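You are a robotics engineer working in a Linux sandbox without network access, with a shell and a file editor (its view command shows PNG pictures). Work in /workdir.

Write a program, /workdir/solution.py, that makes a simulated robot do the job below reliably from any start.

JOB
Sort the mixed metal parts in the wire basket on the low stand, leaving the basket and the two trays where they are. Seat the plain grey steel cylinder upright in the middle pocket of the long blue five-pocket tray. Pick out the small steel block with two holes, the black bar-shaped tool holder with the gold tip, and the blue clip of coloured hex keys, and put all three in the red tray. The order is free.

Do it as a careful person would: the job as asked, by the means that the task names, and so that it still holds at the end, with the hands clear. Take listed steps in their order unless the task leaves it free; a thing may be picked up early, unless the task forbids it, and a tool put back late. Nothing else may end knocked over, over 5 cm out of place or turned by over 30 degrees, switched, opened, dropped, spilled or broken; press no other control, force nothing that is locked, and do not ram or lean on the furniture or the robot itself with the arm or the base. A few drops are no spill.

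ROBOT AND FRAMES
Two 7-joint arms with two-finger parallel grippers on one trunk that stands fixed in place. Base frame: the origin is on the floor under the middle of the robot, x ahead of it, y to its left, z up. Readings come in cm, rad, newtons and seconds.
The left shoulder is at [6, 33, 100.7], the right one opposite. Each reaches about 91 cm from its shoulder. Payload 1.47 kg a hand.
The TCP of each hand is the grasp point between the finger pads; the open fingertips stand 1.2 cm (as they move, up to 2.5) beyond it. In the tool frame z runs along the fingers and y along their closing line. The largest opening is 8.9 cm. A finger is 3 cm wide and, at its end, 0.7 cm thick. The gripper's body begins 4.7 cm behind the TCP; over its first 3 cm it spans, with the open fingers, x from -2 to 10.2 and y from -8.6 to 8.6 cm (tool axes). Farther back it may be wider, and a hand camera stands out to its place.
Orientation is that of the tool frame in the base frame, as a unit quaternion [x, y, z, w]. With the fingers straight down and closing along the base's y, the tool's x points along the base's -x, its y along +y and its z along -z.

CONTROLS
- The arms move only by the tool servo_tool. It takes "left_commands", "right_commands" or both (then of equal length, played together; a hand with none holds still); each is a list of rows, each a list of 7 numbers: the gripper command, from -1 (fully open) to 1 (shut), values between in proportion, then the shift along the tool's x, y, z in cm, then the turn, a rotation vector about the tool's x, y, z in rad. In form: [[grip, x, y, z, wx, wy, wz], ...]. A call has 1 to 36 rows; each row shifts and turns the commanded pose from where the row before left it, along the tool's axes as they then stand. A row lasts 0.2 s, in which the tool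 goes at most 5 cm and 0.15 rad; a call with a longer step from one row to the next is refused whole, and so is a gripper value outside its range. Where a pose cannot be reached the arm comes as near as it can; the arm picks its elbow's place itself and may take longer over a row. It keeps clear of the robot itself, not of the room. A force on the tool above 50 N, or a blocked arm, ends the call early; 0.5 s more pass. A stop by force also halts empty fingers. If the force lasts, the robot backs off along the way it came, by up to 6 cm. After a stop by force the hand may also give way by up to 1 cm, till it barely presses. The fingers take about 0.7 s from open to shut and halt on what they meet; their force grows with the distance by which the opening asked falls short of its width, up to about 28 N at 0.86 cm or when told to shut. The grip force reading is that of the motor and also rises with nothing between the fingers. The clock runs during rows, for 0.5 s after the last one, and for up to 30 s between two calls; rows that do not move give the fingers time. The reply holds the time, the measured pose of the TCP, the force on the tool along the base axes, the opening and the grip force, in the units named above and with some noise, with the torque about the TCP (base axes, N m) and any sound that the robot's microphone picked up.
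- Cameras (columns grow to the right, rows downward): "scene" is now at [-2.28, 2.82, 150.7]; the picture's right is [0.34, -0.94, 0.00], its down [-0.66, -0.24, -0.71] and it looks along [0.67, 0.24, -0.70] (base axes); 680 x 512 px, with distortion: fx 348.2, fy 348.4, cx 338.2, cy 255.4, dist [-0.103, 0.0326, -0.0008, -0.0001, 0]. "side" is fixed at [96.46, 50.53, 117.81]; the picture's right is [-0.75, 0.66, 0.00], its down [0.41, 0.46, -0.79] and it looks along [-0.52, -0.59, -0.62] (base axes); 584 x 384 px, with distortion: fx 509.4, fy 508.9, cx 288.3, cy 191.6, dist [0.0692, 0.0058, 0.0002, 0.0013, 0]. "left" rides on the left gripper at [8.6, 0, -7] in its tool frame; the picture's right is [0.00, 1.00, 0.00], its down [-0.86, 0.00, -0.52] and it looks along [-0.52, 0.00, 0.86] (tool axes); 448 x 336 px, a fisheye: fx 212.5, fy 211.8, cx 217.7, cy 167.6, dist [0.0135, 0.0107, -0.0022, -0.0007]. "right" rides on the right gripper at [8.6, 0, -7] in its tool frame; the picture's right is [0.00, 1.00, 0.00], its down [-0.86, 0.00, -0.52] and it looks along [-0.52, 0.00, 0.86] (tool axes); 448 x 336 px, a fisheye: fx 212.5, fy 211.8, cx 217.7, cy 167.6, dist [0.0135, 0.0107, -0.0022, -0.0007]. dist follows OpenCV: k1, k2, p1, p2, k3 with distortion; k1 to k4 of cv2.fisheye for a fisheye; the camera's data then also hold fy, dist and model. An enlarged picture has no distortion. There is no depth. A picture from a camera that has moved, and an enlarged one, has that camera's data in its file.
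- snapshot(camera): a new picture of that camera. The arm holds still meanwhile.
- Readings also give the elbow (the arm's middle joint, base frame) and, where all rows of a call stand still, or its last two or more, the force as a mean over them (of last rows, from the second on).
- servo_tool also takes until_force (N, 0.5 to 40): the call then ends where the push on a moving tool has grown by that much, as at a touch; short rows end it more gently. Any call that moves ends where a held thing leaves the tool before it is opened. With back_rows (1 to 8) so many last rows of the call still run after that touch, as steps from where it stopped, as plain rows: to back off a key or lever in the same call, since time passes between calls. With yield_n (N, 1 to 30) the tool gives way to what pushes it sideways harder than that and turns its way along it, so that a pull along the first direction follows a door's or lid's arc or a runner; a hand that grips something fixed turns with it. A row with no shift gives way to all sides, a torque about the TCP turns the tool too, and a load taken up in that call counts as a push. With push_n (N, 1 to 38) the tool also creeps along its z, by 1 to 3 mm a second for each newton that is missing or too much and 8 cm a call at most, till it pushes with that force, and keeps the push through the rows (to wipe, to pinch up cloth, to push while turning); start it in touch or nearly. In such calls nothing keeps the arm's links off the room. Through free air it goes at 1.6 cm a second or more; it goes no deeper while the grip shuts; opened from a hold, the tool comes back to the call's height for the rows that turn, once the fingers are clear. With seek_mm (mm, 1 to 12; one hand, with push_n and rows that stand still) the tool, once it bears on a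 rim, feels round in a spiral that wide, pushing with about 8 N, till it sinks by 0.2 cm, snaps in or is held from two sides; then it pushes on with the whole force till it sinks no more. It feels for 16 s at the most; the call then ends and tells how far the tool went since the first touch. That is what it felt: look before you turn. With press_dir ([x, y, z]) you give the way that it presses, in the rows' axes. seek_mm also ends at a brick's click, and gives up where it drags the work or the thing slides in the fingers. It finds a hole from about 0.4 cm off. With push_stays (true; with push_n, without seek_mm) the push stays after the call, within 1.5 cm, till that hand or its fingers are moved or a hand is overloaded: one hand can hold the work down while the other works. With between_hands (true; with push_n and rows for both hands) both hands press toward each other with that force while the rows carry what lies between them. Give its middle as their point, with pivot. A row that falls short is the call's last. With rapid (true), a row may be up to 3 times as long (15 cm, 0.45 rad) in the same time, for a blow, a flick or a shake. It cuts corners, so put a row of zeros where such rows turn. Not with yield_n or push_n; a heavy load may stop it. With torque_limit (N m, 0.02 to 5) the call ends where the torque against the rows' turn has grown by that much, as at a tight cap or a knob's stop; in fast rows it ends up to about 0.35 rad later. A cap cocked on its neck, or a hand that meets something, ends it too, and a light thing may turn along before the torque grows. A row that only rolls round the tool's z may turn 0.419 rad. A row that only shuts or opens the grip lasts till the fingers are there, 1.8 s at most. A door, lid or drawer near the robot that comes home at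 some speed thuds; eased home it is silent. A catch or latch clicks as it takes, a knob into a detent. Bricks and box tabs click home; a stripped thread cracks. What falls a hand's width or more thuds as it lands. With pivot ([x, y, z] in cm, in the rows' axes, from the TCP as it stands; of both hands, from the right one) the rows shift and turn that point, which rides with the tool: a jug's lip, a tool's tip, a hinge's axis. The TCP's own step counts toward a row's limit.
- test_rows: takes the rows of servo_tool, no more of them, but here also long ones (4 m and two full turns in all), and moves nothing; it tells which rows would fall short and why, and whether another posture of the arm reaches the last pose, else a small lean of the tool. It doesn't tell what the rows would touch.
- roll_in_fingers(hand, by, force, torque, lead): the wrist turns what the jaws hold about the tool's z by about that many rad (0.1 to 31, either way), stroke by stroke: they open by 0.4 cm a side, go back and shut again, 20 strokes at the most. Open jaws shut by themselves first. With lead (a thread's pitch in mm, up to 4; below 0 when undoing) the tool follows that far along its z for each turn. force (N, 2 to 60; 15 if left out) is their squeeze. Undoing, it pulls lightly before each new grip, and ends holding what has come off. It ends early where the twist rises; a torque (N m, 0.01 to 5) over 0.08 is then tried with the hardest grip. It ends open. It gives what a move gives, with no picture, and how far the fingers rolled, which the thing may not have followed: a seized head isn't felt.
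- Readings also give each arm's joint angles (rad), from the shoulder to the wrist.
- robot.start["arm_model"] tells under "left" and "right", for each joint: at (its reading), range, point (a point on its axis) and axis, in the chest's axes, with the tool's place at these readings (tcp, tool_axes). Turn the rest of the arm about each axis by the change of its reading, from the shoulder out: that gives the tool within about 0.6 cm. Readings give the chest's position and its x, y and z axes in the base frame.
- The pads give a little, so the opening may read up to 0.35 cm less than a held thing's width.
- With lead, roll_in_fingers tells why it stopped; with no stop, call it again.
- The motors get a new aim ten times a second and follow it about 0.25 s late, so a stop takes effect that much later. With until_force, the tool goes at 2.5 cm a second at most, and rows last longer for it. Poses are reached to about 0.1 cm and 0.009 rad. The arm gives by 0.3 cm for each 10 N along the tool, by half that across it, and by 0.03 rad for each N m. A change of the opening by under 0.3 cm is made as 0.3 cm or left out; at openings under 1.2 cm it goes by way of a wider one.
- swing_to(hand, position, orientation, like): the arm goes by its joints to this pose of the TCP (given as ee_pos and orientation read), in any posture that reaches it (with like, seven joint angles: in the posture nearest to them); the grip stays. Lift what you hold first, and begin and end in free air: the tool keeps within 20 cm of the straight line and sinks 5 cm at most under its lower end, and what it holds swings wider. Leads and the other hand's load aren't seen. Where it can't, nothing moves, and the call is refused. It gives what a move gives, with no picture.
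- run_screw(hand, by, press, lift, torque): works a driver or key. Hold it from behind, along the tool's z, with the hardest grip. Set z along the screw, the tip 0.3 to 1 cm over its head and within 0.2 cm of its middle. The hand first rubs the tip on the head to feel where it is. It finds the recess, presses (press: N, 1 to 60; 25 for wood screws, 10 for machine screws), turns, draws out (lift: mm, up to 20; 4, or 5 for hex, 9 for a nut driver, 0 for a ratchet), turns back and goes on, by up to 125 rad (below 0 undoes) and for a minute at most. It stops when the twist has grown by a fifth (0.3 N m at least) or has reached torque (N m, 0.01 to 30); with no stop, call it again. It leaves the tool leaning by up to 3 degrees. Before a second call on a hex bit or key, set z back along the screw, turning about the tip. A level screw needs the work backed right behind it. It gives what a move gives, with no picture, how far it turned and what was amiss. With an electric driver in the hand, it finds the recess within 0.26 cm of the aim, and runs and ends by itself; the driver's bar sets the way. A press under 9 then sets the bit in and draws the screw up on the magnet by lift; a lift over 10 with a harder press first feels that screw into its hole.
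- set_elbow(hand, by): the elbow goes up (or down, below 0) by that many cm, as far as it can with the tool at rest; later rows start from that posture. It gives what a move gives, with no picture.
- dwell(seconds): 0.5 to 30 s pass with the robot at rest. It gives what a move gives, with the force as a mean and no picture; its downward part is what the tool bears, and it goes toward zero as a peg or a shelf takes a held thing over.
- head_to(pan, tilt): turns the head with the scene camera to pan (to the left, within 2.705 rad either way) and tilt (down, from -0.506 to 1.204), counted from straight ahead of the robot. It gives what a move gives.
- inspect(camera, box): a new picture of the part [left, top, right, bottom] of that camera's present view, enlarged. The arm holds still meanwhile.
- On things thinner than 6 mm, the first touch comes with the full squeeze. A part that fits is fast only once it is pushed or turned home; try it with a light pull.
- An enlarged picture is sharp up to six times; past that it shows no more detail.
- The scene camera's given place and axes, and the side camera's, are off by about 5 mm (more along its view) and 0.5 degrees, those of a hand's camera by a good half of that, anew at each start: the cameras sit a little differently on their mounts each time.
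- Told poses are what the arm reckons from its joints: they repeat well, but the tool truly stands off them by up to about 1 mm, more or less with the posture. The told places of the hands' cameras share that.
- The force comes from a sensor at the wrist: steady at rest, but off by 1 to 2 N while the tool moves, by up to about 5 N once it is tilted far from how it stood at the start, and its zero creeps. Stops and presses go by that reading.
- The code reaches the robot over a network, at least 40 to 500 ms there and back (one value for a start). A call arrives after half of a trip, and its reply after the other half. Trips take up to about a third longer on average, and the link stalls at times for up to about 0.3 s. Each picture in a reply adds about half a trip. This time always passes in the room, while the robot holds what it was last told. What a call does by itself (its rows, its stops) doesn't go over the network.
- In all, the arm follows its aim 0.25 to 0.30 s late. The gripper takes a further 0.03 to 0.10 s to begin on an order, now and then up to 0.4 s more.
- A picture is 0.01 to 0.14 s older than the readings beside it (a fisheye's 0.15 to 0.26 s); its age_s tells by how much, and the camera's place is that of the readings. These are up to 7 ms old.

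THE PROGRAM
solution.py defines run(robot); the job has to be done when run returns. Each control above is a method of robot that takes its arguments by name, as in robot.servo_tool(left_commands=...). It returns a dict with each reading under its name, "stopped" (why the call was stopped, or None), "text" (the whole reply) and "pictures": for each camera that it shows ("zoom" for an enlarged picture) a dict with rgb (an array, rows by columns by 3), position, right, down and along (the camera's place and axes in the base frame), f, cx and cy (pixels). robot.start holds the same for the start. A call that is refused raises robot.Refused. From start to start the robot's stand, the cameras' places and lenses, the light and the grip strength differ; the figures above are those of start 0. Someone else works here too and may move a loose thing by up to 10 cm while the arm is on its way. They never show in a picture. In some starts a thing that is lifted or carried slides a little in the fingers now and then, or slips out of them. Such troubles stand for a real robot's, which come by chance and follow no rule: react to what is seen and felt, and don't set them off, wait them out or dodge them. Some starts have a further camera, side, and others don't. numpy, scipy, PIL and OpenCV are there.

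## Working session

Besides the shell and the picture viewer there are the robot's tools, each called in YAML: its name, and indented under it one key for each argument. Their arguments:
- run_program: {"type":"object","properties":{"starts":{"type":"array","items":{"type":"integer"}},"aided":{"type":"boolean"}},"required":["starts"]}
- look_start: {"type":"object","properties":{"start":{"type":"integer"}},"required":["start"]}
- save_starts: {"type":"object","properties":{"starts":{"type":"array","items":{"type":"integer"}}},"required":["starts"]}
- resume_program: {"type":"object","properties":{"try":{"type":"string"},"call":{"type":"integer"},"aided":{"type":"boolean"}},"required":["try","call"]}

Start 0 reads:
time: 0.0
left_ee_pos: [35.29, 17.03, 80.69]
left_orientation: [0.0, 1.0, 0.0, 0.001]
left_force: [0.0, 0.0, 0.0]
left_ft_torque: [0.0, 0.0, 0.0]
left_width: 8.87
left_gripper_force: 0.0
left_joint angles: [0.784, -0.145, -0.297, 2.726, -0.08, 0.553, -2.583]
left_elbow: [7.61, 33.61, 130.4]
right_ee_pos: [55.96, -18.06, 80.12]
right_orientation: [0.0, 1.0, 0.0, 0.0]
right_force: [0.0, 0.0, 0.0]
right_ft_torque: [0.0, 0.0, 0.0]
right_width: 8.87
right_gripper_force: 0.0
right_joint angles: [-0.419, 0.541, 0.761, 2.004, -0.518, 0.799, -2.496]
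right_elbow: [24.21, -37.1, 123.91]
chest position: [-0.01, -0.01, 100.7]
chest axes: [[1.0, 0.0, 0.0], [0.0, 1.0, 0.0], [0.0, 0.0, 1.0]]
head pan, tilt: [0.342, 0.778]
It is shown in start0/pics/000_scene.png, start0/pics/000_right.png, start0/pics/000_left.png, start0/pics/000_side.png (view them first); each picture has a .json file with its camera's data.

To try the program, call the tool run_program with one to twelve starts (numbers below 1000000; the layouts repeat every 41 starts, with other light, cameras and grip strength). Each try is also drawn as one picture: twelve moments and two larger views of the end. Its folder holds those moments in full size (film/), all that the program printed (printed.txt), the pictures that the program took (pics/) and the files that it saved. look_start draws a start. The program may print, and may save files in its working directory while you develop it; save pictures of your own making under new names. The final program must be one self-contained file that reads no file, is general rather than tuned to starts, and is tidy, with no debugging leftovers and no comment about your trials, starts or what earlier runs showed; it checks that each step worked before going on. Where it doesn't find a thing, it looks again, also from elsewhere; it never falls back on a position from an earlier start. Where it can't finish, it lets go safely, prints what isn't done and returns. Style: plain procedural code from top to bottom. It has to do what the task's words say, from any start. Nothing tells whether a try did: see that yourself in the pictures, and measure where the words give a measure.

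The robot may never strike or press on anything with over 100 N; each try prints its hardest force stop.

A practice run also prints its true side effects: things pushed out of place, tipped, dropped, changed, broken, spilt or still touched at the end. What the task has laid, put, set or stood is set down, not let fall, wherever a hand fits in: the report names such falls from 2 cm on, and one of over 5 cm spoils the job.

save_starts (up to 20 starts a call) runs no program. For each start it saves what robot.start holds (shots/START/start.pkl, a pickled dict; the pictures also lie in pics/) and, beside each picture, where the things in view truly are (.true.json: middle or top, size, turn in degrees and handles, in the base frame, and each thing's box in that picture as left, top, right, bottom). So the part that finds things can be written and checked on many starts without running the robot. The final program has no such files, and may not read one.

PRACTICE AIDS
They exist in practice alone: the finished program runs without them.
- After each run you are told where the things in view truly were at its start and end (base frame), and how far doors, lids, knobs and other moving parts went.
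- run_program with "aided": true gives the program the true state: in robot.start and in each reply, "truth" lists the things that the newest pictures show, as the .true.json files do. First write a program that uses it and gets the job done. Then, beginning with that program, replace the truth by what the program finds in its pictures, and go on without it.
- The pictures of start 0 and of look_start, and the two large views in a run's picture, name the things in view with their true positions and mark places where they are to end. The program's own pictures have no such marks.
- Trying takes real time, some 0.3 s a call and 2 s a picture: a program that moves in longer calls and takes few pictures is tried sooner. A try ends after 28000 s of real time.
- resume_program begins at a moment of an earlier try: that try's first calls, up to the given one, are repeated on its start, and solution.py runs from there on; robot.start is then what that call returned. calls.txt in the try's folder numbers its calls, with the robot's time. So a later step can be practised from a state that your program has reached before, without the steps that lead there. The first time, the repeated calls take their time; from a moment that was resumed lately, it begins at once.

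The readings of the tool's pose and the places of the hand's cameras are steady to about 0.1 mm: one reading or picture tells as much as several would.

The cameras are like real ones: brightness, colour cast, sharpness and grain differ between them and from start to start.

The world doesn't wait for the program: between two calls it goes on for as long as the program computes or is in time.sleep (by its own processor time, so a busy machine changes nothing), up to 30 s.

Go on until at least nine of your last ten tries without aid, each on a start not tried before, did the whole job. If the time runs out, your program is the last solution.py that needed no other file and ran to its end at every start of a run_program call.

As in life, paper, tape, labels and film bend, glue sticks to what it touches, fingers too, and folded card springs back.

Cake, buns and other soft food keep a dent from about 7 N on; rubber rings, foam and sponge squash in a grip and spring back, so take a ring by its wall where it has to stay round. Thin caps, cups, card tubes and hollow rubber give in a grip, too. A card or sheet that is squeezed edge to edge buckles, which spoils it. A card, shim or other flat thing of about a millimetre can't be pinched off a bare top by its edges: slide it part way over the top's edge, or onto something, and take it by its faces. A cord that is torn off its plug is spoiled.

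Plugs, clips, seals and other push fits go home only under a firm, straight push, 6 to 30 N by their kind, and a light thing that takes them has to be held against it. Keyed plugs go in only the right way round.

```bash
cd /workdir; ls -laR . | head -50; for f in start0/pics/*.json; do echo $f; cat $f; echo; done; nproc; free -g; python3 -V; pip list 2>/dev/null
```

```text
.:
total 16
drwxr-xr-x  4 agent agent 4096 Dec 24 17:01 .
drwxr-xr-x 22 root  root  4096 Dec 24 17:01 ..
drwxr-xr-x  2 agent agent 4096 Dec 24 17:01 pics
drwxr-xr-x  3 agent agent 4096 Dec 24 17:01 start0

./pics:
total 8
drwxr-xr-x 2 agent agent 4096 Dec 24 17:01 .
drwxr-xr-x 4 agent agent 4096 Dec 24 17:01 ..

./start0:
total 12
drwxr-xr-x 3 agent agent 4096 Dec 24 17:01 .
drwxr-xr-x 4 agent agent 4096 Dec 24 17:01 ..
drwxr-xr-x 2 agent agent 4096 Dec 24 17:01 pics

./start0/pics:
total 1448
drwxr-xr-x 2 agent agent   4096 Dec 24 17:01 .
drwxr-xr-x 3 agent agent   4096 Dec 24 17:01 ..
-rw-r--r-- 1 agent agent    266 Jan  1  1970 000_left.json
-rw-r--r-- 1 agent agent 263811 Jan  1  1970 000_left.png
-rw-r--r-- 1 agent agent    271 Jan  1  1970 000_right.json
-rw-r--r-- 1 agent agent 239275 Jan  1  1970 000_right.png
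-rw-r--r-- 1 agent agent    272 Jan  1  1970 000_scene.json
-rw-r--r-- 1 agent agent 558273 Jan  1  1970 000_scene.png
-rw-r--r-- 1 agent agent    273 Jan  1  1970 000_side.json
-rw-r--r-- 1 agent agent 385478 Jan  1  1970 000_side.png
start0/pics/000_left.json
{"position": [26.66, 17.0, 87.75], "right": [-0.0008, 1.0, -0.0006], "down": [0.8556, 0.001, 0.5176], "along": [0.5176, -0.0, -0.8556], "f": 212.5, "cx": 217.7, "cy": 167.6, "fy": 211.8, "dist": [0.0135, 0.0107, -0.0022, -0.0007], "model": "fisheye", "age_s": 0.215}
start0/pics/000_right.json
{"position": [47.33, -18.05, 87.14], "right": [-0.0006, 1.0, -0.0002], "down": [0.8561, 0.0006, 0.5168], "along": [0.5168, 0.0001, -0.8561], "f": 212.5, "cx": 217.7, "cy": 167.6, "fy": 211.8, "dist": [0.0135, 0.0107, -0.0022, -0.0007], "model": "fisheye", "age_s": 0.238}
start0/pics/000_scene.json
{"position": [-2.28, 2.82, 150.7], "right": [0.3354, -0.9421, 0.0], "down": [-0.662, -0.2357, -0.7115], "along": [0.6703, 0.2386, -0.7027], "f": 348.2, "cx": 338.2, "cy": 255.4, "fy": 348.4, "dist": [-0.103, 0.0326, -0.0008, -0.0001, 0], "model": "radial", "age_s": 0.084}
start0/pics/000_side.json
{"position": [96.46, 50.53, 117.81], "right": [-0.7529, 0.6581, 0.0], "down": [0.4057, 0.4642, -0.7873], "along": [-0.5181, -0.5928, -0.6166], "f": 509.4, "cx": 288.3, "cy": 191.6, "fy": 508.9, "dist": [0.0692, 0.0058, 0.0002, 0.0013, 0], "model": "radial", "age_s": 0.083}
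2
               total        used        free      shared  buff/cache   available
Mem:               3           0           3           0           0           3
Swap:              0           0           0
Python 3.13.15
```

View /workdir/start0/pics/000_scene.png

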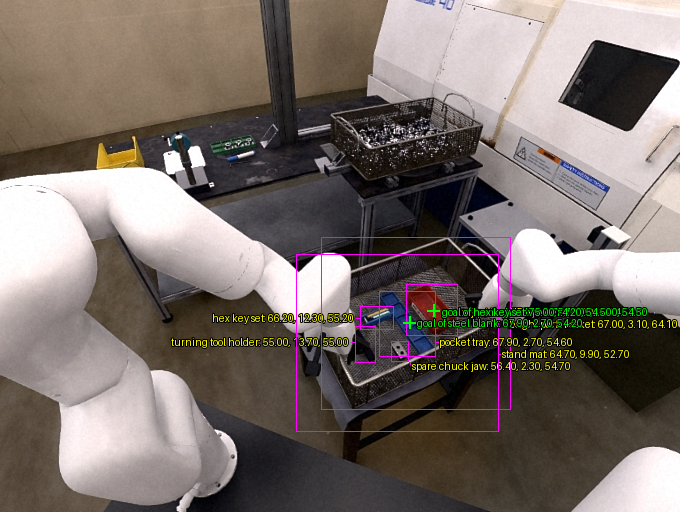

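View /workdir/start0/pics/000_right.png

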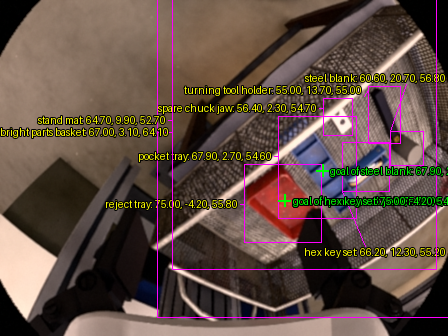

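View /workdir/start0/pics/000_left.png

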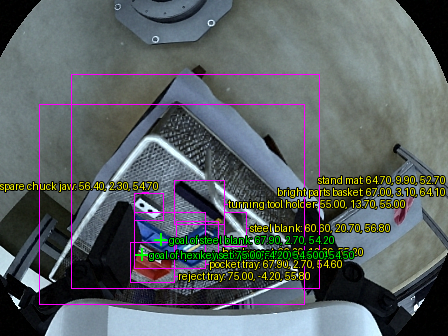

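View /workdir/start0/pics/000_side.png

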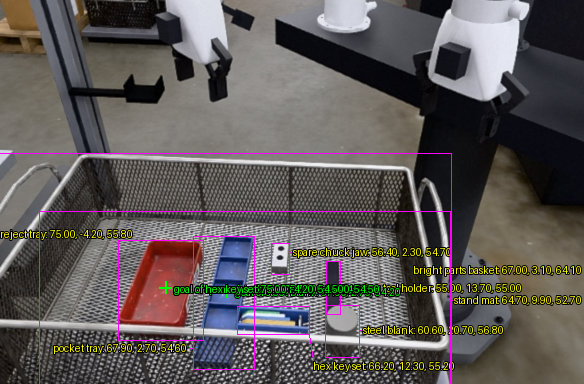

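save_starts:
  starts: [0,1,2,3,4,5,6,7,8,9,10,11,12,13,14,15,16,17,18,19]

```text
shots/0: start.pkl, pics/000_scene.true.json, pics/000_right.true.json, pics/000_left.true.json, pics/000_side.true.json
shots/1: start.pkl, pics/000_scene.true.json, pics/000_right.true.json, pics/000_left.true.json, pics/000_side.true.json
shots/2: start.pkl, pics/000_scene.true.json, pics/000_right.true.json, pics/000_left.true.json, pics/000_side.true.json
shots/3: start.pkl, pics/000_scene.true.json, pics/000_right.true.json, pics/000_left.true.json, pics/000_side.true.json
shots/4: start.pkl, pics/000_scene.true.json, pics/000_right.true.json, pics/000_left.true.json, pics/000_side.true.json
shots/5: start.pkl, pics/000_scene.true.json, pics/000_right.true.json, pics/000_left.true.json, pics/000_side.true.json
shots/6: start.pkl, pics/000_scene.true.json, pics/000_right.true.json, pics/000_left.true.json, pics/000_side.true.json
shots/7: start.pkl, pics/000_scene.true.json, pics/000_right.true.json, pics/000_left.true.json, pics/000_side.true.json
shots/8: start.pkl, pics/000_scene.true.json, pics/000_right.true.json, pics/000_left.true.json, pics/000_side.true.json
shots/9: start.pkl, pics/000_scene.true.json, pics/000_right.true.json, pics/000_left.true.json, pics/000_side.true.json
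shots/10: start.pkl, pics/000_scene.true.json, pics/000_right.true.json, pics/000_left.true.json, pics/000_side.true.json
shots/11: start.pkl, pics/000_scene.true.json, pics/000_right.true.json, pics/000_left.true.json, pics/000_side.true.json
shots/12: start.pkl, pics/000_scene.true.json, pics/000_right.true.json, pics/000_left.true.json, pics/000_side.true.json
shots/13: start.pkl, pics/000_scene.true.json, pics/000_right.true.json, pics/000_left.true.json, pics/000_side.true.json
shots/14: start.pkl, pics/000_scene.true.json, pics/000_right.true.json, pics/000_left.true.json, pics/000_side.true.json
shots/15: start.pkl, pics/000_scene.true.json, pics/000_right.true.json, pics/000_left.true.json, pics/000_side.true.json
shots/16: start.pkl, pics/000_scene.true.json, pics/000_right.true.json, pics/000_left.true.json, pics/000_side.true.json
shots/17: start.pkl, pics/000_scene.true.json, pics/000_right.true.json, pics/000_left.true.json, pics/000_side.true.json
shots/18: start.pkl, pics/000_scene.true.json, pics/000_right.true.json, pics/000_left.true.json, pics/000_side.true.json
shots/19: start.pkl, pics/000_scene.true.json, pics/000_right.true.json, pics/000_left.true.json, pics/000_side.true.json
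```

```bash
cd /workdir; ls shots/*/pics | head -40; cat shots/0/pics/000_scene.true.json; echo; python3 -c "
import pickle
d=pickle.load(open('shots/0/start.pkl','rb'))
for k,v in d.items():
    if k!='pictures': print(k, repr(v)[:3000])
for k,v in d['pictures'].items():
    print(k,{a:(b if a!='rgb' else b.shape) for a,b in v.items()})
import numpy,scipy,cv2,PIL
print(numpy.__version__,scipy.__version__,cv2.__version__,PIL.__version__)
"; python3 -c "import sklearn" ; python3 -c "import torch"; python3 -c "import matplotlib"; which gcc g++ cc
```

```text
shots/0/pics:
000_left.json
000_left.png
000_left.true.json
000_right.json
000_right.png
000_right.true.json
000_scene.json
000_scene.png
000_scene.true.json
000_side.json
000_side.png
000_side.true.json

shots/1/pics:
000_left.json
000_left.png
000_left.true.json
000_right.json
000_right.png
000_right.true.json
000_scene.json
000_scene.png
000_scene.true.json
000_side.json
000_side.png
000_side.true.json

shots/10/pics:
000_left.json
000_left.png
000_left.true.json
000_right.json
000_right.png
000_right.true.json
000_scene.json
000_scene.png
000_scene.true.json
000_side.json
000_side.png
{"time_s": 0.0, "things": [{"name": "steel blank", "centre": [60.6, 20.7, 56.8], "size": [4.5, 4.5, 6.0], "yaw": 135.0, "tilt": 0, "foot_top_z": [53.8, 59.8]}, {"name": "blue tray third pocket", "top": [67.9, 2.7, 54.2], "size": [4.7, 4.7], "yaw": -135.0}, {"name": "spare chuck jaw", "centre": [56.4, 2.3, 54.7], "size": [2.6, 5.6, 1.8], "yaw": 135.0, "tilt": 0, "foot_top_z": [53.8, 55.6], "box": [391, 341, 408, 361]}, {"name": "reject tray", "centre": [75.0, -4.2, 55.8], "size": [17.0, 9.0, 4.0], "yaw": -135.0, "tilt": 0, "foot_top_z": [53.8, 57.8], "box": [406, 284, 457, 335]}, {"name": "turning tool holder", "centre": [55.0, 13.7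, 55.0], "size": [2.0, 12.2, 2.3], "yaw": 135.0, "tilt": 0, "foot_top_z": [53.8, 56.1], "box": [355, 326, 375, 362]}, {"name": "hex key set", "centre": [66.2, 12.3, 55.2], "size": [10.5, 3.6, 2.8], "yaw": 135.0, "tilt": 0, "foot_top_z": [53.8, 56.6], "box": [360, 306, 393, 329]}, {"name": "bright parts basket", "centre": [67.0, 3.1, 64.1], "size": [58.6, 36.0, 21.6], "yaw": 135.0, "tilt": 0, "foot_top_z": [53.3, 74.9], "handles": [[87.4, -17.4, 74.5], [46.5, 23.5, 74.5]], "box": [321, 237, 510, 409]}, {"name": "pocket tray", "centre": [67.9, 2.7, 54.6], "size": [25.6, 5.4, 1.6], "yaw": -135.0, "tilt": 0, "foot_top_z": [53.8, 55.4], "box": [379, 291, 435, 356]}, {"name": "stand mat", "centre": [64.7, 9.9, 52.7], "corners": [[29.8, 11.5, 47.6], [69.1, -27.8, 53.1], [102.7, 5.3, 53.1], [62.6, 44.7, 48.4]], "top_z": 53.4, "own_corners": [[102.7, 5.3, 53.1], [62.6, 44.7, 48.4], [29.8, 11.5, 47.6], [69.1, -27.8, 53.1]], "lies_open": 0.96, "box": [296, 254, 498, 431]}]}
stopped None
text 'time: 0.0\nleft_ee_pos: [35.29, 17.03, 80.69]\nleft_orientation: [0.0, 1.0, 0.0, 0.001]\nleft_force: [0.0, 0.0, 0.0]\nleft_ft_torque: [0.0, 0.0, 0.0]\nleft_width: 8.87\nleft_gripper_force: 0.0\nleft_joint angles: [0.784, -0.145, -0.297, 2.726, -0.08, 0.553, -2.583]\nleft_elbow: [7.61, 33.61, 130.4]\nright_ee_pos: [55.96, -18.06, 80.12]\nright_orientation: [0.0, 1.0, 0.0, 0.0]\nright_force: [0.0, 0.0, 0.0]\nright_ft_torque: [0.0, 0.0, 0.0]\nright_width: 8.87\nright_gripper_force: 0.0\nright_joint angles: [-0.419, 0.541, 0.761, 2.004, -0.518, 0.799, -2.496]\nright_elbow: [24.21, -37.1, 123.91]\nchest position: [-0.01, -0.01, 100.7]\nchest axes: [[1.0, 0.0, 0.0], [0.0, 1.0, 0.0], [0.0, 0.0, 1.0]]\nhead pan, tilt: [0.342, 0.778]'
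time 0.0
left_ee_pos [35.29, 17.03, 80.69]
left_orientation [0.0, 1.0, 0.0, 0.001]
left_force [0.0, 0.0, 0.0]
left_ft_torque [0.0, 0.0, 0.0]
left_width 8.87
left_gripper_force 0.0
left_joint angles [0.784, -0.145, -0.297, 2.726, -0.08, 0.553, -2.583]
left_elbow [7.61, 33.61, 130.4]
right_ee_pos [55.96, -18.06, 80.12]
right_orientation [0.0, 1.0, 0.0, 0.0]
right_force [0.0, 0.0, 0.0]
right_ft_torque [0.0, 0.0, 0.0]
right_width 8.87
right_gripper_force 0.0
right_joint angles [-0.419, 0.541, 0.761, 2.004, -0.518, 0.799, -2.496]
right_elbow [24.21, -37.1, 123.91]
chest position [-0.01, -0.01, 100.7]
chest axes [[1.0, 0.0, 0.0], [0.0, 1.0, 0.0], [0.0, 0.0, 1.0]]
head pan, tilt [0.342, 0.778]
arm_model {'left': {'at': [0.78453, -0.14399, -0.29758, 2.7269, -0.08029, 0.55275, -2.58361], 'range': [[-3.05433, 3.05433], [-2.02458, 2.05949], [-3.05433, 3.05433], [-0.05236, 3.15905], [-3.05433, 3.05433], [-1.65806, 3.10669], [-3.05433, 3.05433]], 'point': [[6.0, 33.0, 0.0], [6.0, 33.0, 0.0], [3.02, 35.97, 29.0], [7.63, 33.55, 29.72], [28.81, 21.06, 4.65], [28.81, 21.06, 4.65], [35.27, 17.03, -5.04]], 'axis': [[0.0, 0.0, -1.0], [0.7065, 0.7078, 0.0], [0.1016, -0.1014, -0.9896], [0.4701, 0.8816, -0.0421], [-0.4462, 0.2785, 0.8505], [0.5296, 0.8483, 0.0001], [-0.001, 0.0005, 1.0]], 'slides': [False, False, False, False, False, False, False], 'tcp': [35.28, 17.02, -20.02], 'tool_axes': [[-1.0, 0.0001, -0.001], [0.0001, 1.0, -0.0006], [0.001, -0.0005, -1.0]]}, 'right': {'at': [-0.41853, 0.54035, 0.76166, 2.00311, -0.51871, 0.79919, -2.49547], 'range': [[-3.05433, 3.05433], [-2.02458, 2.05949], [-3.05433, 3.05433], [-0.05236, 3.15905], [-3.05433, 3.05433], [-1.65806, 3.10669], [-3.05433, 3.05433]], 'point': [[6.0, -33.0, 0.0], [6.0, -33.0, 0.0], [19.77, -39.13, 25.12], [24.22, -37.14, 23.17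], [49.89, -22.61, 4.11], [49.89, -22.61, 4.11], [55.96, -18.04, -5.59]], 'axis': [[0.0, 0.0, 1.0], [0.4064, 0.9137, 0.0], [0.4701, -0.2091, 0.8575], [-0.2466, 0.9017, 0.3551], [0.5726, 0.4312, -0.6973], [-0.6018, 0.7987, -0.0003], [0.0002, -0.0002, -1.0]], 'slides': [False, False, False, False, False, False, False], 'tcp': [55.97, -18.05, -20.57], 'tool_axes': [[-1.0, 0.0004, -0.0002], [0.0004, 1.0, -0.0002], [0.0002, -0.0002, -1.0]]}}
scene {'position': array([ -2.28,   2.82, 150.7 ]), 'right': array([ 0.3354, -0.9421,  0.    ]), 'down': array([-0.662 , -0.2357, -0.7115]), 'along': array([ 0.6703,  0.2386, -0.7027]), 'f': 348.2, 'cx': 338.2, 'cy': 255.4, 'fy': 348.4, 'dist': array([-1.03e-01,  3.26e-02, -8.00e-04, -1.00e-04,  0.00e+00]), 'model': 'radial', 'age_s': 0.084, 'rgb': (512, 680, 3)}
right {'position': array([ 47.33, -18.05,  87.14]), 'right': array([-6.e-04,  1.e+00, -2.e-04]), 'down': array([8.561e-01, 6.000e-04, 5.168e-01]), 'along': array([ 5.168e-01,  1.000e-04, -8.561e-01]), 'f': 212.5, 'cx': 217.7, 'cy': 167.6, 'fy': 211.8, 'dist': array([ 0.0135,  0.0107, -0.0022, -0.0007]), 'model': 'fisheye', 'age_s': 0.238, 'rgb': (336, 448, 3)}
left {'position': array([26.66, 17.  , 87.75]), 'right': array([-8.e-04,  1.e+00, -6.e-04]), 'down': array([0.8556, 0.001 , 0.5176]), 'along': array([ 0.5176, -0.    , -0.8556]), 'f': 212.5, 'cx': 217.7, 'cy': 167.6, 'fy': 211.8, 'dist': array([ 0.0135,  0.0107, -0.0022, -0.0007]), 'model': 'fisheye', 'age_s': 0.215, 'rgb': (336, 448, 3)}
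side {'position': array([ 96.46,  50.53, 117.81]), 'right': array([-0.7529,  0.6581,  0.    ]), 'down': array([ 0.4057,  0.4642, -0.7873]), 'along': array([-0.5181, -0.5928, -0.6166]), 'f': 509.4, 'cx': 288.3, 'cy': 191.6, 'fy': 508.9, 'dist': array([0.0692, 0.0058, 0.0002, 0.0013, 0.    ]), 'model': 'radial', 'age_s': 0.083, 'rgb': (384, 584, 3)}
2.3.5 1.16.1 4.12.0 12.3.0Traceback (most recent call last):
  File "<string>", line 1, in <module>
    import sklearn
ModuleNotFoundError: No module named 'sklearn'
Traceback (most recent call last):
  File "<string>", line 1, in <module>
    import torch
ModuleNotFoundError: No module named 'torch'
Traceback (most recent call last):
  File "<string>", line 1, in <module>
    import matplotlib
ModuleNotFoundError: No module named 'matplotlib'
which: no gcc in (/usr/local/sbin:/usr/local/bin:/usr/sbin:/usr/bin:/sbin:/bin)
which: no g++ in (/usr/local/sbin:/usr/local/bin:/usr/sbin:/usr/bin:/sbin:/bin)
which: no cc in (/usr/local/sbin:/usr/local/bin:/usr/sbin:/usr/bin:/sbin:/bin)
```

save_starts:
  starts: [20,21,22,23,24,25,26,27,28,29]

```text
shots/20: start.pkl, pics/000_scene.true.json, pics/000_right.true.json, pics/000_left.true.json, pics/000_side.true.json
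shots/21: start.pkl, pics/000_scene.true.json, pics/000_right.true.json, pics/000_left.true.json, pics/000_side.true.json
shots/22: start.pkl, pics/000_scene.true.json, pics/000_right.true.json, pics/000_left.true.json, pics/000_side.true.json
shots/23: start.pkl, pics/000_scene.true.json, pics/000_right.true.json, pics/000_left.true.json, pics/000_side.true.json
shots/24: start.pkl, pics/000_scene.true.json, pics/000_right.true.json, pics/000_left.true.json, pics/000_side.true.json
shots/25: start.pkl, pics/000_scene.true.json, pics/000_right.true.json, pics/000_left.true.json, pics/000_side.true.json
shots/26: start.pkl, pics/000_scene.true.json, pics/000_right.true.json, pics/000_left.true.json, pics/000_side.true.json
shots/27: start.pkl, pics/000_scene.true.json, pics/000_right.true.json, pics/000_left.true.json, pics/000_side.true.json
shots/28: start.pkl, pics/000_scene.true.json, pics/000_right.true.json, pics/000_left.true.json, pics/000_side.true.json
shots/29: start.pkl, pics/000_scene.true.json, pics/000_right.true.json, pics/000_left.true.json, pics/000_side.true.json
```

```bash
cd /workdir; mkdir -p dev tmp; cat > dev/summ.py <<'E'
import json,glob,pickle,sys,os
import numpy as np
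for s in sorted(int(x) for x in os.listdir('shots')):
    T={}
    for f in glob.glob(f'shots/{s}/pics/*.true.json'):
        for t in json.load(open(f))['things']: T[t['name']]=t
    d=pickle.load(open(f'shots/{s}/start.pkl','rb'))
    print(s,list(d['pictures']),d['left_ee_pos'],d['right_ee_pos'],d['head pan, tilt'], d['chest position'])
    for n,t in sorted(T.items()):
        if n=='stand mat': continue
        print('    ',n,t.get('centre',t.get('top')),t.get('size'),t.get('yaw'),t.get('tilt'))
E
python3 dev/summ.py | head -150
```

```text
0 ['scene', 'right', 'left', 'side'] [35.29, 17.03, 80.69] [55.96, -18.06, 80.12] [0.342, 0.778] [-0.01, -0.01, 100.7]
     blue tray third pocket [67.9, 2.7, 54.2] [4.7, 4.7] -135.0 None
     bright parts basket [67.0, 3.1, 64.1] [58.6, 36.0, 21.6] 135.0 0
     hex key set [66.2, 12.3, 55.2] [10.5, 3.6, 2.8] 135.0 0
     pocket tray [67.9, 2.7, 54.6] [25.6, 5.4, 1.6] -135.0 0
     reject tray [75.0, -4.2, 55.8] [17.0, 9.0, 4.0] -135.0 0
     spare chuck jaw [56.4, 2.3, 54.7] [2.6, 5.6, 1.8] 135.0 0
     steel blank [60.6, 20.7, 56.8] [4.5, 4.5, 6.0] 135.0 0
     turning tool holder [55.0, 13.7, 55.0] [2.0, 12.2, 2.3] 135.0 0
1 ['scene', 'right', 'left', 'side'] [56.57, 24.11, 89.58] [58.64, -25.74, 89.86] [-0.175, 1.012] [-0.01, 0.02, 100.68]
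     blue tray third pocket [75.0, -4.3, 54.2] [4.7, 4.7] -135.0 None
     bright parts basket [74.0, -4.0, 64.1] [58.6, 36.0, 21.6] 135.0 0
     hex key set [73.3, 5.2, 55.2] [10.5, 3.6, 2.8] 135.0 0
     pocket tray [75.0, -4.3, 54.6] [25.6, 5.4, 1.6] -135.0 0
     reject tray [82.0, -11.3, 55.8] [17.0, 9.0, 4.0] -135.0 0
     spare chuck jaw [63.4, -4.7, 54.7] [2.6, 5.6, 1.8] 135.0 0
     steel blank [67.7, 13.7, 56.8] [4.5, 4.5, 6.0] 135.0 0
     turning tool holder [62.1, 6.7, 55.0] [2.0, 12.2, 2.3] 135.0 0
2 ['scene', 'right', 'left', 'side'] [34.76, 18.06, 79.83] [59.69, -15.18, 81.51] [-0.157, 0.86] [0.0, -0.0, 100.7]
     blue tray third pocket [75.0, 2.7, 54.2] [4.7, 4.7] -135.0 None
     bright parts basket [74.0, 3.1, 64.1] [58.6, 36.0, 21.6] 135.0 0
     hex key set [73.3, 12.3, 55.2] [10.5, 3.6, 2.8] 135.0 0
     pocket tray [75.0, 2.7, 54.6] [25.6, 5.4, 1.6] -135.0 0
     reject tray [82.0, -4.2, 55.8] [17.0, 9.0, 4.0] -135.0 0
     spare chuck jaw [63.4, 2.3, 54.7] [2.6, 5.6, 1.8] 135.0 0
     steel blank [67.7, 20.7, 56.8] [4.5, 4.5, 6.0] 135.0 0
     turning tool holder [62.1, 13.7, 55.0] [2.0, 12.2, 2.3] 135.0 0
3 ['scene', 'right', 'left', 'side'] [57.65, 27.97, 85.48] [54.98, -21.75, 87.24] [0.052, 0.859] [0.0, -0.01, 100.7]
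     blue tray third pocket [71.5, -0.8, 54.2] [4.7, 4.7] -135.0 None
     bright parts basket [70.5, -0.5, 64.1] [58.6, 36.0, 21.6] 135.0 0
     hex key set [69.8, 8.7, 55.2] [10.5, 3.6, 2.8] 135.0 0
     pocket tray [71.5, -0.8, 54.6] [25.6, 5.4, 1.6] -135.0 0
     reject tray [78.5, -7.8, 55.8] [17.0, 9.0, 4.0] -135.0 0
     spare chuck jaw [59.9, -1.2, 54.7] [2.6, 5.6, 1.8] 135.0 0
     steel blank [64.1, 17.2, 56.8] [4.5, 4.5, 6.0] 135.0 0
     turning tool holder [58.6, 10.2, 55.0] [2.0, 12.2, 2.3] 135.0 0
4 ['scene', 'right', 'left', 'side'] [56.44, 25.64, 88.02] [37.14, -12.45, 89.24] [0.375, 1.031] [-0.01, 0.02, 100.7]
     blue tray third pocket [67.9, 2.7, 54.2] [4.7, 4.7] -135.0 None
     bright parts basket [67.0, 3.1, 64.1] [58.6, 36.0, 21.6] 135.0 0
     hex key set [66.2, 12.3, 55.2] [10.5, 3.6, 2.8] 135.0 0
     pocket tray [67.9, 2.7, 54.6] [25.6, 5.4, 1.6] -135.0 0
     reject tray [75.0, -4.2, 55.8] [17.0, 9.0, 4.0] -135.0 0
     spare chuck jaw [56.4, 2.3, 54.7] [2.6, 5.6, 1.8] 135.0 0
     steel blank [60.6, 20.7, 56.8] [4.5, 4.5, 6.0] 135.0 0
     turning tool holder [55.0, 13.7, 55.0] [2.0, 12.2, 2.3] 135.0 0
5 ['scene', 'right', 'left', 'side'] [59.68, 23.37, 80.33] [58.62, -24.58, 88.64] [0.318, 0.925] [-0.0, 0.0, 100.71]
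     blue tray third pocket [75.0, -4.3, 54.2] [4.7, 4.7] -135.0 None
     bright parts basket [74.0, -4.0, 64.1] [58.6, 36.0, 21.6] 135.0 0
     hex key set [73.3, 5.2, 55.2] [10.5, 3.6, 2.8] 135.0 0
     pocket tray [75.0, -4.3, 54.6] [25.6, 5.4, 1.6] -135.0 0
     reject tray [82.0, -11.3, 55.8] [17.0, 9.0, 4.0] -135.0 0
     spare chuck jaw [63.4, -4.7, 54.7] [2.6, 5.6, 1.8] 135.0 0
     steel blank [67.7, 13.7, 56.8] [4.5, 4.5, 6.0] 135.0 0
     turning tool holder [62.1, 6.7, 55.0] [2.0, 12.2, 2.3] 135.0 0
6 ['scene', 'right', 'left', 'side'] [37.88, 26.56, 81.14] [60.81, -14.09, 85.49] [0.173, 1.075] [-0.0, 0.02, 100.69]
     blue tray third pocket [75.0, 2.7, 54.2] [4.7, 4.7] -135.0 None
     bright parts basket [74.0, 3.1, 64.1] [58.6, 36.0, 21.6] 135.0 0
     hex key set [73.3, 12.3, 55.2] [10.5, 3.6, 2.8] 135.0 0
     pocket tray [75.0, 2.7, 54.6] [25.6, 5.4, 1.6] -135.0 0
     reject tray [82.0, -4.2, 55.8] [17.0, 9.0, 4.0] -135.0 0
     spare chuck jaw [63.4, 2.3, 54.7] [2.6, 5.6, 1.8] 135.0 0
     steel blank [67.7, 20.7, 56.8] [4.5, 4.5, 6.0] 135.0 0
     turning tool holder [62.1, 13.7, 55.0] [2.0, 12.2, 2.3] 135.0 0
7 ['scene', 'right', 'left', 'side'] [56.94, 25.55, 84.44] [59.2, -24.51, 84.84] [0.101, 0.754] [-0.01, 0.01, 100.7]
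     blue tray third pocket [71.5, -0.8, 54.2] [4.7, 4.7] -135.0 None
     bright parts basket [70.5, -0.5, 64.1] [58.6, 36.0, 21.6] 135.0 0
     hex key set [69.8, 8.7, 55.2] [10.5, 3.6, 2.8] 135.0 0
     pocket tray [71.5, -0.8, 54.6] [25.6, 5.4, 1.6] -135.0 0
     reject tray [78.5, -7.8, 55.8] [17.0, 9.0, 4.0] -135.0 0
     spare chuck jaw [59.9, -1.2, 54.7] [2.6, 5.6, 1.8] 135.0 0
     steel blank [64.1, 17.2, 56.8] [4.5, 4.5, 6.0] 135.0 0
     turning tool holder [58.6, 10.2, 55.0] [2.0, 12.2, 2.3] 135.0 0
8 ['scene', 'right', 'left', 'side'] [57.76, 27.75, 86.86] [49.94, -14.54, 84.17] [0.147, 0.998] [0.01, 0.0, 100.7]
     blue tray third pocket [67.9, 2.7, 54.2] [4.7, 4.7] -135.0 None
     bright parts basket [67.0, 3.1, 64.1] [58.6, 36.0, 21.6] 135.0 0
     hex key set [66.2, 12.3, 55.2] [10.5, 3.6, 2.8] 135.0 0
     pocket tray [67.9, 2.7, 54.6] [25.6, 5.4, 1.6] -135.0 0
     reject tray [75.0, -4.2, 55.8] [17.0, 9.0, 4.0] -135.0 0
     spare chuck jaw [56.4, 2.3, 54.7] [2.6, 5.6, 1.8] 135.0 0
     steel blank [60.6, 20.7, 56.8] [4.5, 4.5, 6.0] 135.0 0
     turning tool holder [55.0, 13.7, 55.0] [2.0, 12.2, 2.3] 135.0 0
9 ['scene', 'right', 'left', 'side'] [59.49, 23.78, 85.61] [58.21, -19.85, 79.07] [-0.016, 1.007] [0.0, -0.02, 100.69]
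     blue tray third pocket [75.0, -4.3, 54.2] [4.7, 4.7] -135.0 None
     bright parts basket [74.0, -4.0, 64.1] [58.6, 36.0, 21.6] 135.0 0
     hex key set [73.3, 5.2, 55.2] [10.5, 3.6, 2.8] 135.0 0
     pocket tray [75.0, -4.3, 54.6] [25.6, 5.4, 1.6] -135.0 0
     reject tray [82.0, -11.3, 55.8] [17.0, 9.0, 4.0] -135.0 0
     spare chuck jaw [63.4, -4.7, 54.7] [2.6, 5.6, 1.8] 135.0 0
     steel blank [67.7, 13.7, 56.8] [4.5, 4.5, 6.0] 135.0 0
     turning tool holder [62.1, 6.7, 55.0] [2.0, 12.2, 2.3] 135.0 0
10 ['scene', 'right', 'left', 'side'] [32.71, 21.56, 81.75] [62.59, -16.41, 79.29] [0.422, 0.827] [0.0, 0.01, 100.71]
     blue tray third pocket [75.0, 2.7, 54.2] [4.7, 4.7] -135.0 None
     bright parts basket [74.0, 3.1, 64.1] [58.6, 36.0, 21.6] 135.0 0
     hex key set [73.3, 12.3, 55.2] [10.5, 3.6, 2.8] 135.0 0
     pocket tray [75.0, 2.7, 54.6] [25.6, 5.4, 1.6] -135.0 0
     reject tray [82.0, -4.2, 55.8] [17.0, 9.0, 4.0] -135.0 0
     spare chuck jaw [63.4, 2.3, 54.7] [2.6, 5.6, 1.8] 135.0 0
     steel blank [67.7, 20.7, 56.8] [4.5, 4.5, 6.0] 135.0 0
     turning tool holder [62.1, 13.7, 55.0] [2.0, 12.2, 2.3] 135.0 0
11 ['scene', 'right', 'left', 'side'] [59.78, 23.06, 78.99] [35.6, -16.28, 85.13] [0.237, 0.838] [0.0, -0.01, 100.71]
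     blue tray third pocket [71.5, -0.8, 54.2] [4.7, 4.7] -135.0 None
     bright parts basket [70.5, -0.5, 64.1] [58.6, 36.0, 21.6] 135.0 0
     hex key set [69.8, 8.7, 55.2] [10.5, 3.6, 2.8] 135.0 0
     pocket tray [71.5, -0.8, 54.6] [25.6, 5.4, 1.6] -135.0 0
     reject tray [78.5, -7.8, 55.8] [17.0, 9.0, 4.0] -135.0 0
     spare chuck jaw [59.9, -1.2, 54.7] [2.6, 5.6, 1.8] 135.0 0
     steel blank [64.1, 17.2, 56.8] [4.5, 4.5, 6.0] 135.0 0
     turning tool holder [58.6, 10.2, 55.0] [2.0, 12.2, 2.3] 135.0 0
12 ['scene', 'right', 'left', 'side'] [57.41, 28.41, 88.15] [52.3, -9.6, 89.95] [-0.234, 0.831] [-0.01, 0.01, 100.71]
     blue tray third pocket [67.9, 2.7, 54.2] [4.7, 4.7] -135.0 None
     bright parts basket [67.0, 3.1, 64.1] [58.6, 36.0, 21.6] 135.0 0
     hex key set [66.2, 12.3, 55.2] [10.5, 3.6, 2.8] 135.0 0
     pocket tray [67.9, 2.7, 54.6] [25.6, 5.4, 1.6] -135.0 0
     reject tray [75.0, -4.2, 55.8] [17.0, 9.0, 4.0] -135.0 0
     spare chuck jaw [56.4, 2.3, 54.7] [2.6, 5.6, 1.8] 135.0 0
     steel blank [60.6, 20.7, 56.8] [4.5, 4.5, 6.0] 135.0 0
     turning tool holder [55.0, 13.7, 55.0] [2.0, 12.2, 2.3] 135.0 0
13 ['scene', 'right', 'left', 'side'] [60.42, 21.41, 84.62] [60.07, -27.95, 79.7] [0.091, 1.023] [0.01, -0.01, 100.71]
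     blue tray third pocket [75.0, -4.3, 54.2] [4.7, 4.7] -135.0 None
     bright parts basket [74.0, -4.0, 64.1] [58.6, 36.0, 21.6] 135.0 0
     hex key set [73.3, 5.2, 55.2] [10.5, 3.6, 2.8] 135.0 0
     pocket tray [75.0, -4.3, 54.6] [25.6, 5.4, 1.6] -135.0 0
     reject tray [82.0, -11.3, 55.8] [17.0, 9.0, 4.0] -135.0 0
     spare chuck jaw [63.4, -4.7, 54.7] [2.6, 5.6, 1.8] 135.0 0
     steel blank [67.7, 13.7, 56.8] [4.5, 4.5, 6.0] 135.0 0
     turning tool holder [62.1, 6.7, 55.0] [2.0, 12.2, 2.3] 135.0 0
14 ['scene', 'right', 'left', 'side'] [50.68, 32.15, 89.93] [53.84, -12.94, 89.78] [0.386, 0.801] [0.01, -0.02, 100.7]
     blue tray third pocket [75.0, 2.7, 54.2] [4.7, 4.7] -135.0 None
     bright parts basket [74.0, 3.1, 64.1] [58.6, 36.0, 21.6] 135.0 0
     hex key set [73.3, 12.3, 55.2] [10.5, 3.6, 2.8] 135.0 0
     pocket tray [75.0, 2.7, 54.6] [25.6, 5.4, 1.6] -135.0 0
     reject tray [82.0, -4.2, 55.8] [17.0, 9.0, 4.0] -135.0 0
     spare chuck jaw [63.4, 2.3, 54.7] [2.6, 5.6, 1.8] 135.0 0
     steel blank [67.7, 20.7, 56.8] [4.5, 4.5, 6.0] 135.0 0
     turning tool holder [62.1, 13.7, 55.0] [2.0, 12.2, 2.3] 135.0 0
15 ['scene', 'right', 'left', 'side'] [33.64, 20.01, 89.95] [49.79, -19.73, 80.07] [-0.243, 1.122] [-0.02, -0.0, 100.7]
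     blue tray third pocket [71.5, -0.8, 54.2] [4.7, 4.7] -135.0 None
     bright parts basket [70.5, -0.5, 64.1] [58.6, 36.0, 21.6] 135.0 0
     hex key set [69.8, 8.7, 55.2] [10.5, 3.6, 2.8] 135.0 0
     pocket tray [71.5, -0.8, 54.6] [25.6, 5.4, 1.6] -135.0 0
     reject tray [78.5, -7.8, 55.8] [17.0, 9.0, 4.0] -135.0 0
     spare chuck jaw [59.9, -1.2, 54.7] [2.6, 5.6, 1.8] 135.0 0
     steel blank [64.1, 17.2, 56.8] [4.5, 4.5, 6.0] 135.0 0
     turning tool holder [58.6, 10.2, 55.0] [2.0, 12.2, 2.3] 135.0 0
16 ['scene', 'right', 'left', 'side'] [34.28, 18.93, 79.8] [48.46, -11.71, 80.79] [0.26, 0.965] [-0.02, -0.01, 100.69]
     blue tray third pocket [67.9, 2.7, 54.2] [4.7, 4.7] -135.0 None
     bright parts basket [67.0, 3.1, 64.1] [58.6, 36.0, 21.6] 135.0 0
     hex key set [66.2, 12.3, 55.2] [10.5, 3.6, 2.8] 135.0 0
     pocket tray [67.9, 2.7, 54.6] [25.6, 5.4, 1.6] -135.0 0
     reject tray [75.0, -4.2, 55.8] [17.0, 9.0, 4.0] -135.0 0Exception ignored on flushing sys.stdout:
BrokenPipeError: [Errno 32] Broken pipe
```

```bash
cd /workdir; cat > dev/summ.py <<'E'
import json,glob,pickle,sys,os
import numpy as np
for s in sorted(int(x) for x in os.listdir('shots')):
    T={}
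    for f in glob.glob(f'shots/{s}/pics/*.true.json'):
        for t in json.load(open(f))['things']: T[t['name']]=t
    d=pickle.load(open(f'shots/{s}/start.pkl','rb'))
    b=np.array(T['bright parts basket']['centre'])
    print(s,''.join(k[0]+k[1] for k in d['pictures']),d['left_ee_pos'],d['right_ee_pos'],d['left_orientation'],b,T['bright parts basket']['yaw'],end=' | ')
    for n,t in sorted(T.items()):
        if n in('stand mat','bright parts basket','blue tray third pocket'): continue
        print(n[:5],np.round(np.array(t.get('centre',t.get('top')))-b,1)[:2],t.get('yaw'),end=' ')
    print()
E
python3 dev/summ.py
```

```text
0 scrilesi [35.29, 17.03, 80.69] [55.96, -18.06, 80.12] [0.0, 1.0, 0.0, 0.001] [67.   3.1 64.1] 135.0 | hex k [-0.8  9.2] 135.0 pocke [ 0.9 -0.4] -135.0 rejec [ 8.  -7.3] -135.0 spare [-10.6  -0.8] 135.0 steel [-6.4 17.6] 135.0 turni [-12.   10.6] 135.0 
1 scrilesi [56.57, 24.11, 89.58] [58.64, -25.74, 89.86] [-0.001, 1.0, 0.0, 0.0] [74.  -4.  64.1] 135.0 | hex k [-0.7  9.2] 135.0 pocke [ 1.  -0.3] -135.0 rejec [ 8.  -7.3] -135.0 spare [-10.6  -0.7] 135.0 steel [-6.3 17.7] 135.0 turni [-11.9  10.7] 135.0 
2 scrilesi [34.76, 18.06, 79.83] [59.69, -15.18, 81.51] [0.0, 1.0, 0.0, 0.0] [74.   3.1 64.1] 135.0 | hex k [-0.7  9.2] 135.0 pocke [ 1.  -0.4] -135.0 rejec [ 8.  -7.3] -135.0 spare [-10.6  -0.8] 135.0 steel [-6.3 17.6] 135.0 turni [-11.9  10.6] 135.0 
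3 scrilesi [57.65, 27.97, 85.48] [54.98, -21.75, 87.24] [0.001, 1.0, 0.0, 0.0] [70.5 -0.5 64.1] 135.0 | hex k [-0.7  9.2] 135.0 pocke [ 1.  -0.3] -135.0 rejec [ 8.  -7.3] -135.0 spare [-10.6  -0.7] 135.0 steel [-6.4 17.7] 135.0 turni [-11.9  10.7] 135.0 
4 scrilesi [56.44, 25.64, 88.02] [37.14, -12.45, 89.24] [0.001, 1.0, 0.0, 0.0] [67.   3.1 64.1] 135.0 | hex k [-0.8  9.2] 135.0 pocke [ 0.9 -0.4] -135.0 rejec [ 8.  -7.3] -135.0 spare [-10.6  -0.8] 135.0 steel [-6.4 17.6] 135.0 turni [-12.   10.6] 135.0 
5 scrilesi [59.68, 23.37, 80.33] [58.62, -24.58, 88.64] [0.0, 1.0, 0.0, 0.001] [74.  -4.  64.1] 135.0 | hex k [-0.7  9.2] 135.0 pocke [ 1.  -0.3] -135.0 rejec [ 8.  -7.3] -135.0 spare [-10.6  -0.7] 135.0 steel [-6.3 17.7] 135.0 turni [-11.9  10.7] 135.0 
6 scrilesi [37.88, 26.56, 81.14] [60.81, -14.09, 85.49] [-0.001, 1.0, -0.001, 0.001] [74.   3.1 64.1] 135.0 | hex k [-0.7  9.2] 135.0 pocke [ 1.  -0.4] -135.0 rejec [ 8.  -7.3] -135.0 spare [-10.6  -0.8] 135.0 steel [-6.3 17.6] 135.0 turni [-11.9  10.6] 135.0 
7 scrilesi [56.94, 25.55, 84.44] [59.2, -24.51, 84.84] [0.0, 1.0, 0.0, 0.0] [70.5 -0.5 64.1] 135.0 | hex k [-0.7  9.2] 135.0 pocke [ 1.  -0.3] -135.0 rejec [ 8.  -7.3] -135.0 spare [-10.6  -0.7] 135.0 steel [-6.4 17.7] 135.0 turni [-11.9  10.7] 135.0 
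8 scrilesi [57.76, 27.75, 86.86] [49.94, -14.54, 84.17] [0.0, 1.0, 0.0, 0.0] [67.   3.1 64.1] 135.0 | hex k [-0.8  9.2] 135.0 pocke [ 0.9 -0.4] -135.0 rejec [ 8.  -7.3] -135.0 spare [-10.6  -0.8] 135.0 steel [-6.4 17.6] 135.0 turni [-12.   10.6] 135.0 
9 scrilesi [59.49, 23.78, 85.61] [58.21, -19.85, 79.07] [0.0, 1.0, 0.0, 0.0] [74.  -4.  64.1] 135.0 | hex k [-0.7  9.2] 135.0 pocke [ 1.  -0.3] -135.0 rejec [ 8.  -7.3] -135.0 spare [-10.6  -0.7] 135.0 steel [-6.3 17.7] 135.0 turni [-11.9  10.7] 135.0 
10 scrilesi [32.71, 21.56, 81.75] [62.59, -16.41, 79.29] [0.0, 1.0, 0.0, 0.0] [74.   3.1 64.1] 135.0 | hex k [-0.7  9.2] 135.0 pocke [ 1.  -0.4] -135.0 rejec [ 8.  -7.3] -135.0 spare [-10.6  -0.8] 135.0 steel [-6.3 17.6] 135.0 turni [-11.9  10.6] 135.0 
11 scrilesi [59.78, 23.06, 78.99] [35.6, -16.28, 85.13] [0.0, 1.0, 0.0, 0.0] [70.5 -0.5 64.1] 135.0 | hex k [-0.7  9.2] 135.0 pocke [ 1.  -0.3] -135.0 rejec [ 8.  -7.3] -135.0 spare [-10.6  -0.7] 135.0 steel [-6.4 17.7] 135.0 turni [-11.9  10.7] 135.0 
12 scrilesi [57.41, 28.41, 88.15] [52.3, -9.6, 89.95] [0.0, 1.0, 0.0, 0.0] [67.   3.1 64.1] 135.0 | hex k [-0.8  9.2] 135.0 pocke [ 0.9 -0.4] -135.0 rejec [ 8.  -7.3] -135.0 spare [-10.6  -0.8] 135.0 steel [-6.4 17.6] 135.0 turni [-12.   10.6] 135.0 
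13 scrilesi [60.42, 21.41, 84.62] [60.07, -27.95, 79.7] [0.0, 1.0, 0.0, 0.0] [74.  -4.  64.1] 135.0 | hex k [-0.7  9.2] 135.0 pocke [ 1.  -0.3] -135.0 rejec [ 8.  -7.3] -135.0 spare [-10.6  -0.7] 135.0 steel [-6.3 17.7] 135.0 turni [-11.9  10.7] 135.0 
14 scrilesi [50.68, 32.15, 89.93] [53.84, -12.94, 89.78] [-0.001, 1.0, 0.0, 0.001] [74.   3.1 64.1] 135.0 | hex k [-0.7  9.2] 135.0 pocke [ 1.  -0.4] -135.0 rejec [ 8.  -7.3] -135.0 spare [-10.6  -0.8] 135.0 steel [-6.3 17.6] 135.0 turni [-11.9  10.6] 135.0 
15 scrilesi [33.64, 20.01, 89.95] [49.79, -19.73, 80.07] [0.002, 1.0, 0.0, 0.002] [70.5 -0.5 64.1] 135.0 | hex k [-0.7  9.2] 135.0 pocke [ 1.  -0.3] -135.0 rejec [ 8.  -7.3] -135.0 spare [-10.6  -0.7] 135.0 steel [-6.4 17.7] 135.0 turni [-11.9  10.7] 135.0 
16 scrilesi [34.28, 18.93, 79.8] [48.46, -11.71, 80.79] [0.001, 1.0, 0.0, 0.0] [67.   3.1 64.1] 135.0 | hex k [-0.8  9.2] 135.0 pocke [ 0.9 -0.4] -135.0 rejec [ 8.  -7.3] -135.0 spare [-10.6  -0.8] 135.0 steel [-6.4 17.6] 135.0 turni [-12.   10.6] 135.0 
17 scrilesi [59.94, 22.73, 83.13] [53.59, -17.14, 83.48] [0.0, 1.0, 0.0, 0.001] [74.  -4.  64.1] 135.0 | hex k [-0.7  9.2] 135.0 pocke [ 1.  -0.3] -135.0 rejec [ 8.  -7.3] -135.0 spare [-10.6  -0.7] 135.0 steel [-6.3 17.7] 135.0 turni [-11.9  10.7] 135.0 
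18 scrilesi [33.73, 20.03, 82.36] [47.14, -13.89, 85.3] [-0.001, 1.0, -0.002, 0.0] [74.   3.1 64.1] 135.0 | hex k [-0.7  9.2] 135.0 pocke [ 1.  -0.4] -135.0 rejec [ 8.  -7.3] -135.0 spare [-10.6  -0.8] 135.0 steel [-6.3 17.6] 135.0 turni [-11.9  10.6] 135.0 
19 scrilesi [57.43, 27.9, 89.68] [53.15, -19.13, 82.75] [0.0, 1.0, -0.001, 0.0] [70.5 -0.5 64.1] 135.0 | hex k [-0.7  9.2] 135.0 pocke [ 1.  -0.3] -135.0 rejec [ 8.  -7.3] -135.0 spare [-10.6  -0.7] 135.0 steel [-6.4 17.7] 135.0 turni [-11.9  10.7] 135.0 
20 scrilesi [51.8, 26.27, 79.57] [52.03, -14.1, 84.07] [0.001, 1.0, 0.0, 0.0] [67.   3.1 64.1] 135.0 | hex k [-0.8  9.2] 135.0 pocke [ 0.9 -0.4] -135.0 rejec [ 8.  -7.3] -135.0 spare [-10.6  -0.8] 135.0 steel [-6.4 17.6] 135.0 turni [-12.   10.6] 135.0 
21 scrilesi [59.87, 22.85, 87.36] [50.25, -15.01, 83.06] [0.0, 1.0, 0.0, 0.0] [74.  -4.  64.1] 135.0 | hex k [-0.7  9.2] 135.0 pocke [ 1.  -0.3] -135.0 rejec [ 8.  -7.3] -135.0 spare [-10.6  -0.7] 135.0 steel [-6.3 17.7] 135.0 turni [-11.9  10.7] 135.0 
22 scrilesi [58.52, 26.24, 81.23] [55.92, -18.53, 84.57] [0.0, 1.0, 0.0, 0.001] [74.   3.1 64.1] 135.0 | hex k [-0.7  9.2] 135.0 pocke [ 1.  -0.4] -135.0 rejec [ 8.  -7.3] -135.0 spare [-10.6  -0.8] 135.0 steel [-6.3 17.6] 135.0 turni [-11.9  10.6] 135.0 
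23 scrilesi [55.67, 26.39, 79.74] [47.9, -14.97, 83.15] [0.001, 1.0, 0.0, 0.002] [70.5 -0.5 64.1] 135.0 | hex k [-0.7  9.2] 135.0 pocke [ 1.  -0.3] -135.0 rejec [ 8.  -7.3] -135.0 spare [-10.6  -0.7] 135.0 steel [-6.4 17.7] 135.0 turni [-11.9  10.7] 135.0 
24 scrilesi [57.79, 26.27, 88.01] [61.05, -18.06, 84.09] [0.0, 1.0, 0.0, 0.0] [67.   3.1 64.1] 135.0 | hex k [-0.8  9.2] 135.0 pocke [ 0.9 -0.4] -135.0 rejec [ 8.  -7.3] -135.0 spare [-10.6  -0.8] 135.0 steel [-6.4 17.6] 135.0 turni [-12.   10.6] 135.0 
25 scrilesi [60.58, 20.93, 79.92] [58.53, -26.15, 81.71] [0.0, 1.0, 0.0, 0.0] [74.  -4.  64.1] 135.0 | hex k [-0.7  9.2] 135.0 pocke [ 1.  -0.3] -135.0 rejec [ 8.  -7.3] -135.0 spare [-10.6  -0.7] 135.0 steel [-6.3 17.7] 135.0 turni [-11.9  10.7] 135.0 
26 scrilesi [56.95, 27.18, 79.9] [59.47, -20.52, 83.73] [-0.001, 1.0, 0.001, 0.001] [74.   3.1 64.1] 135.0 | hex k [-0.7  9.2] 135.0 pocke [ 1.  -0.4] -135.0 rejec [ 8.  -7.3] -135.0 spare [-10.6  -0.8] 135.0 steel [-6.3 17.6] 135.0 turni [-11.9  10.6] 135.0 
27 scrilesi [58.89, 25.03, 81.99] [36.01, -15.4, 86.13] [0.0, 1.0, 0.0, -0.001] [70.5 -0.5 64.1] 135.0 | hex k [-0.7  9.2] 135.0 pocke [ 1.  -0.3] -135.0 rejec [ 8.  -7.3] -135.0 spare [-10.6  -0.7] 135.0 steel [-6.4 17.7] 135.0 turni [-11.9  10.7] 135.0 
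28 scrilesi [59.37, 24.2, 88.19] [55.75, -19.79, 81.79] [-0.002, 1.0, -0.001, 0.001] [74.  -4.  64.1] 135.0 | hex k [-0.7  9.2] 135.0 pocke [ 1.  -0.3] -135.0 rejec [ 8.  -7.3] -135.0 spare [-10.6  -0.7] 135.0 steel [-6.3 17.7] 135.0 turni [-11.9  10.7] 135.0 
29 scrilesi [33.23, 20.72, 82.26] [52.06, -20.01, 79.88] [0.0, 1.0, -0.001, 0.0] [74.   3.1 64.1] 135.0 | hex k [-0.7  9.2] 135.0 pocke [ 1.  -0.4] -135.0 rejec [ 8.  -7.3] -135.0 spare [-10.6  -0.8] 135.0 steel [-6.3 17.6] 135.0 turni [-11.9  10.6] 135.0 
```

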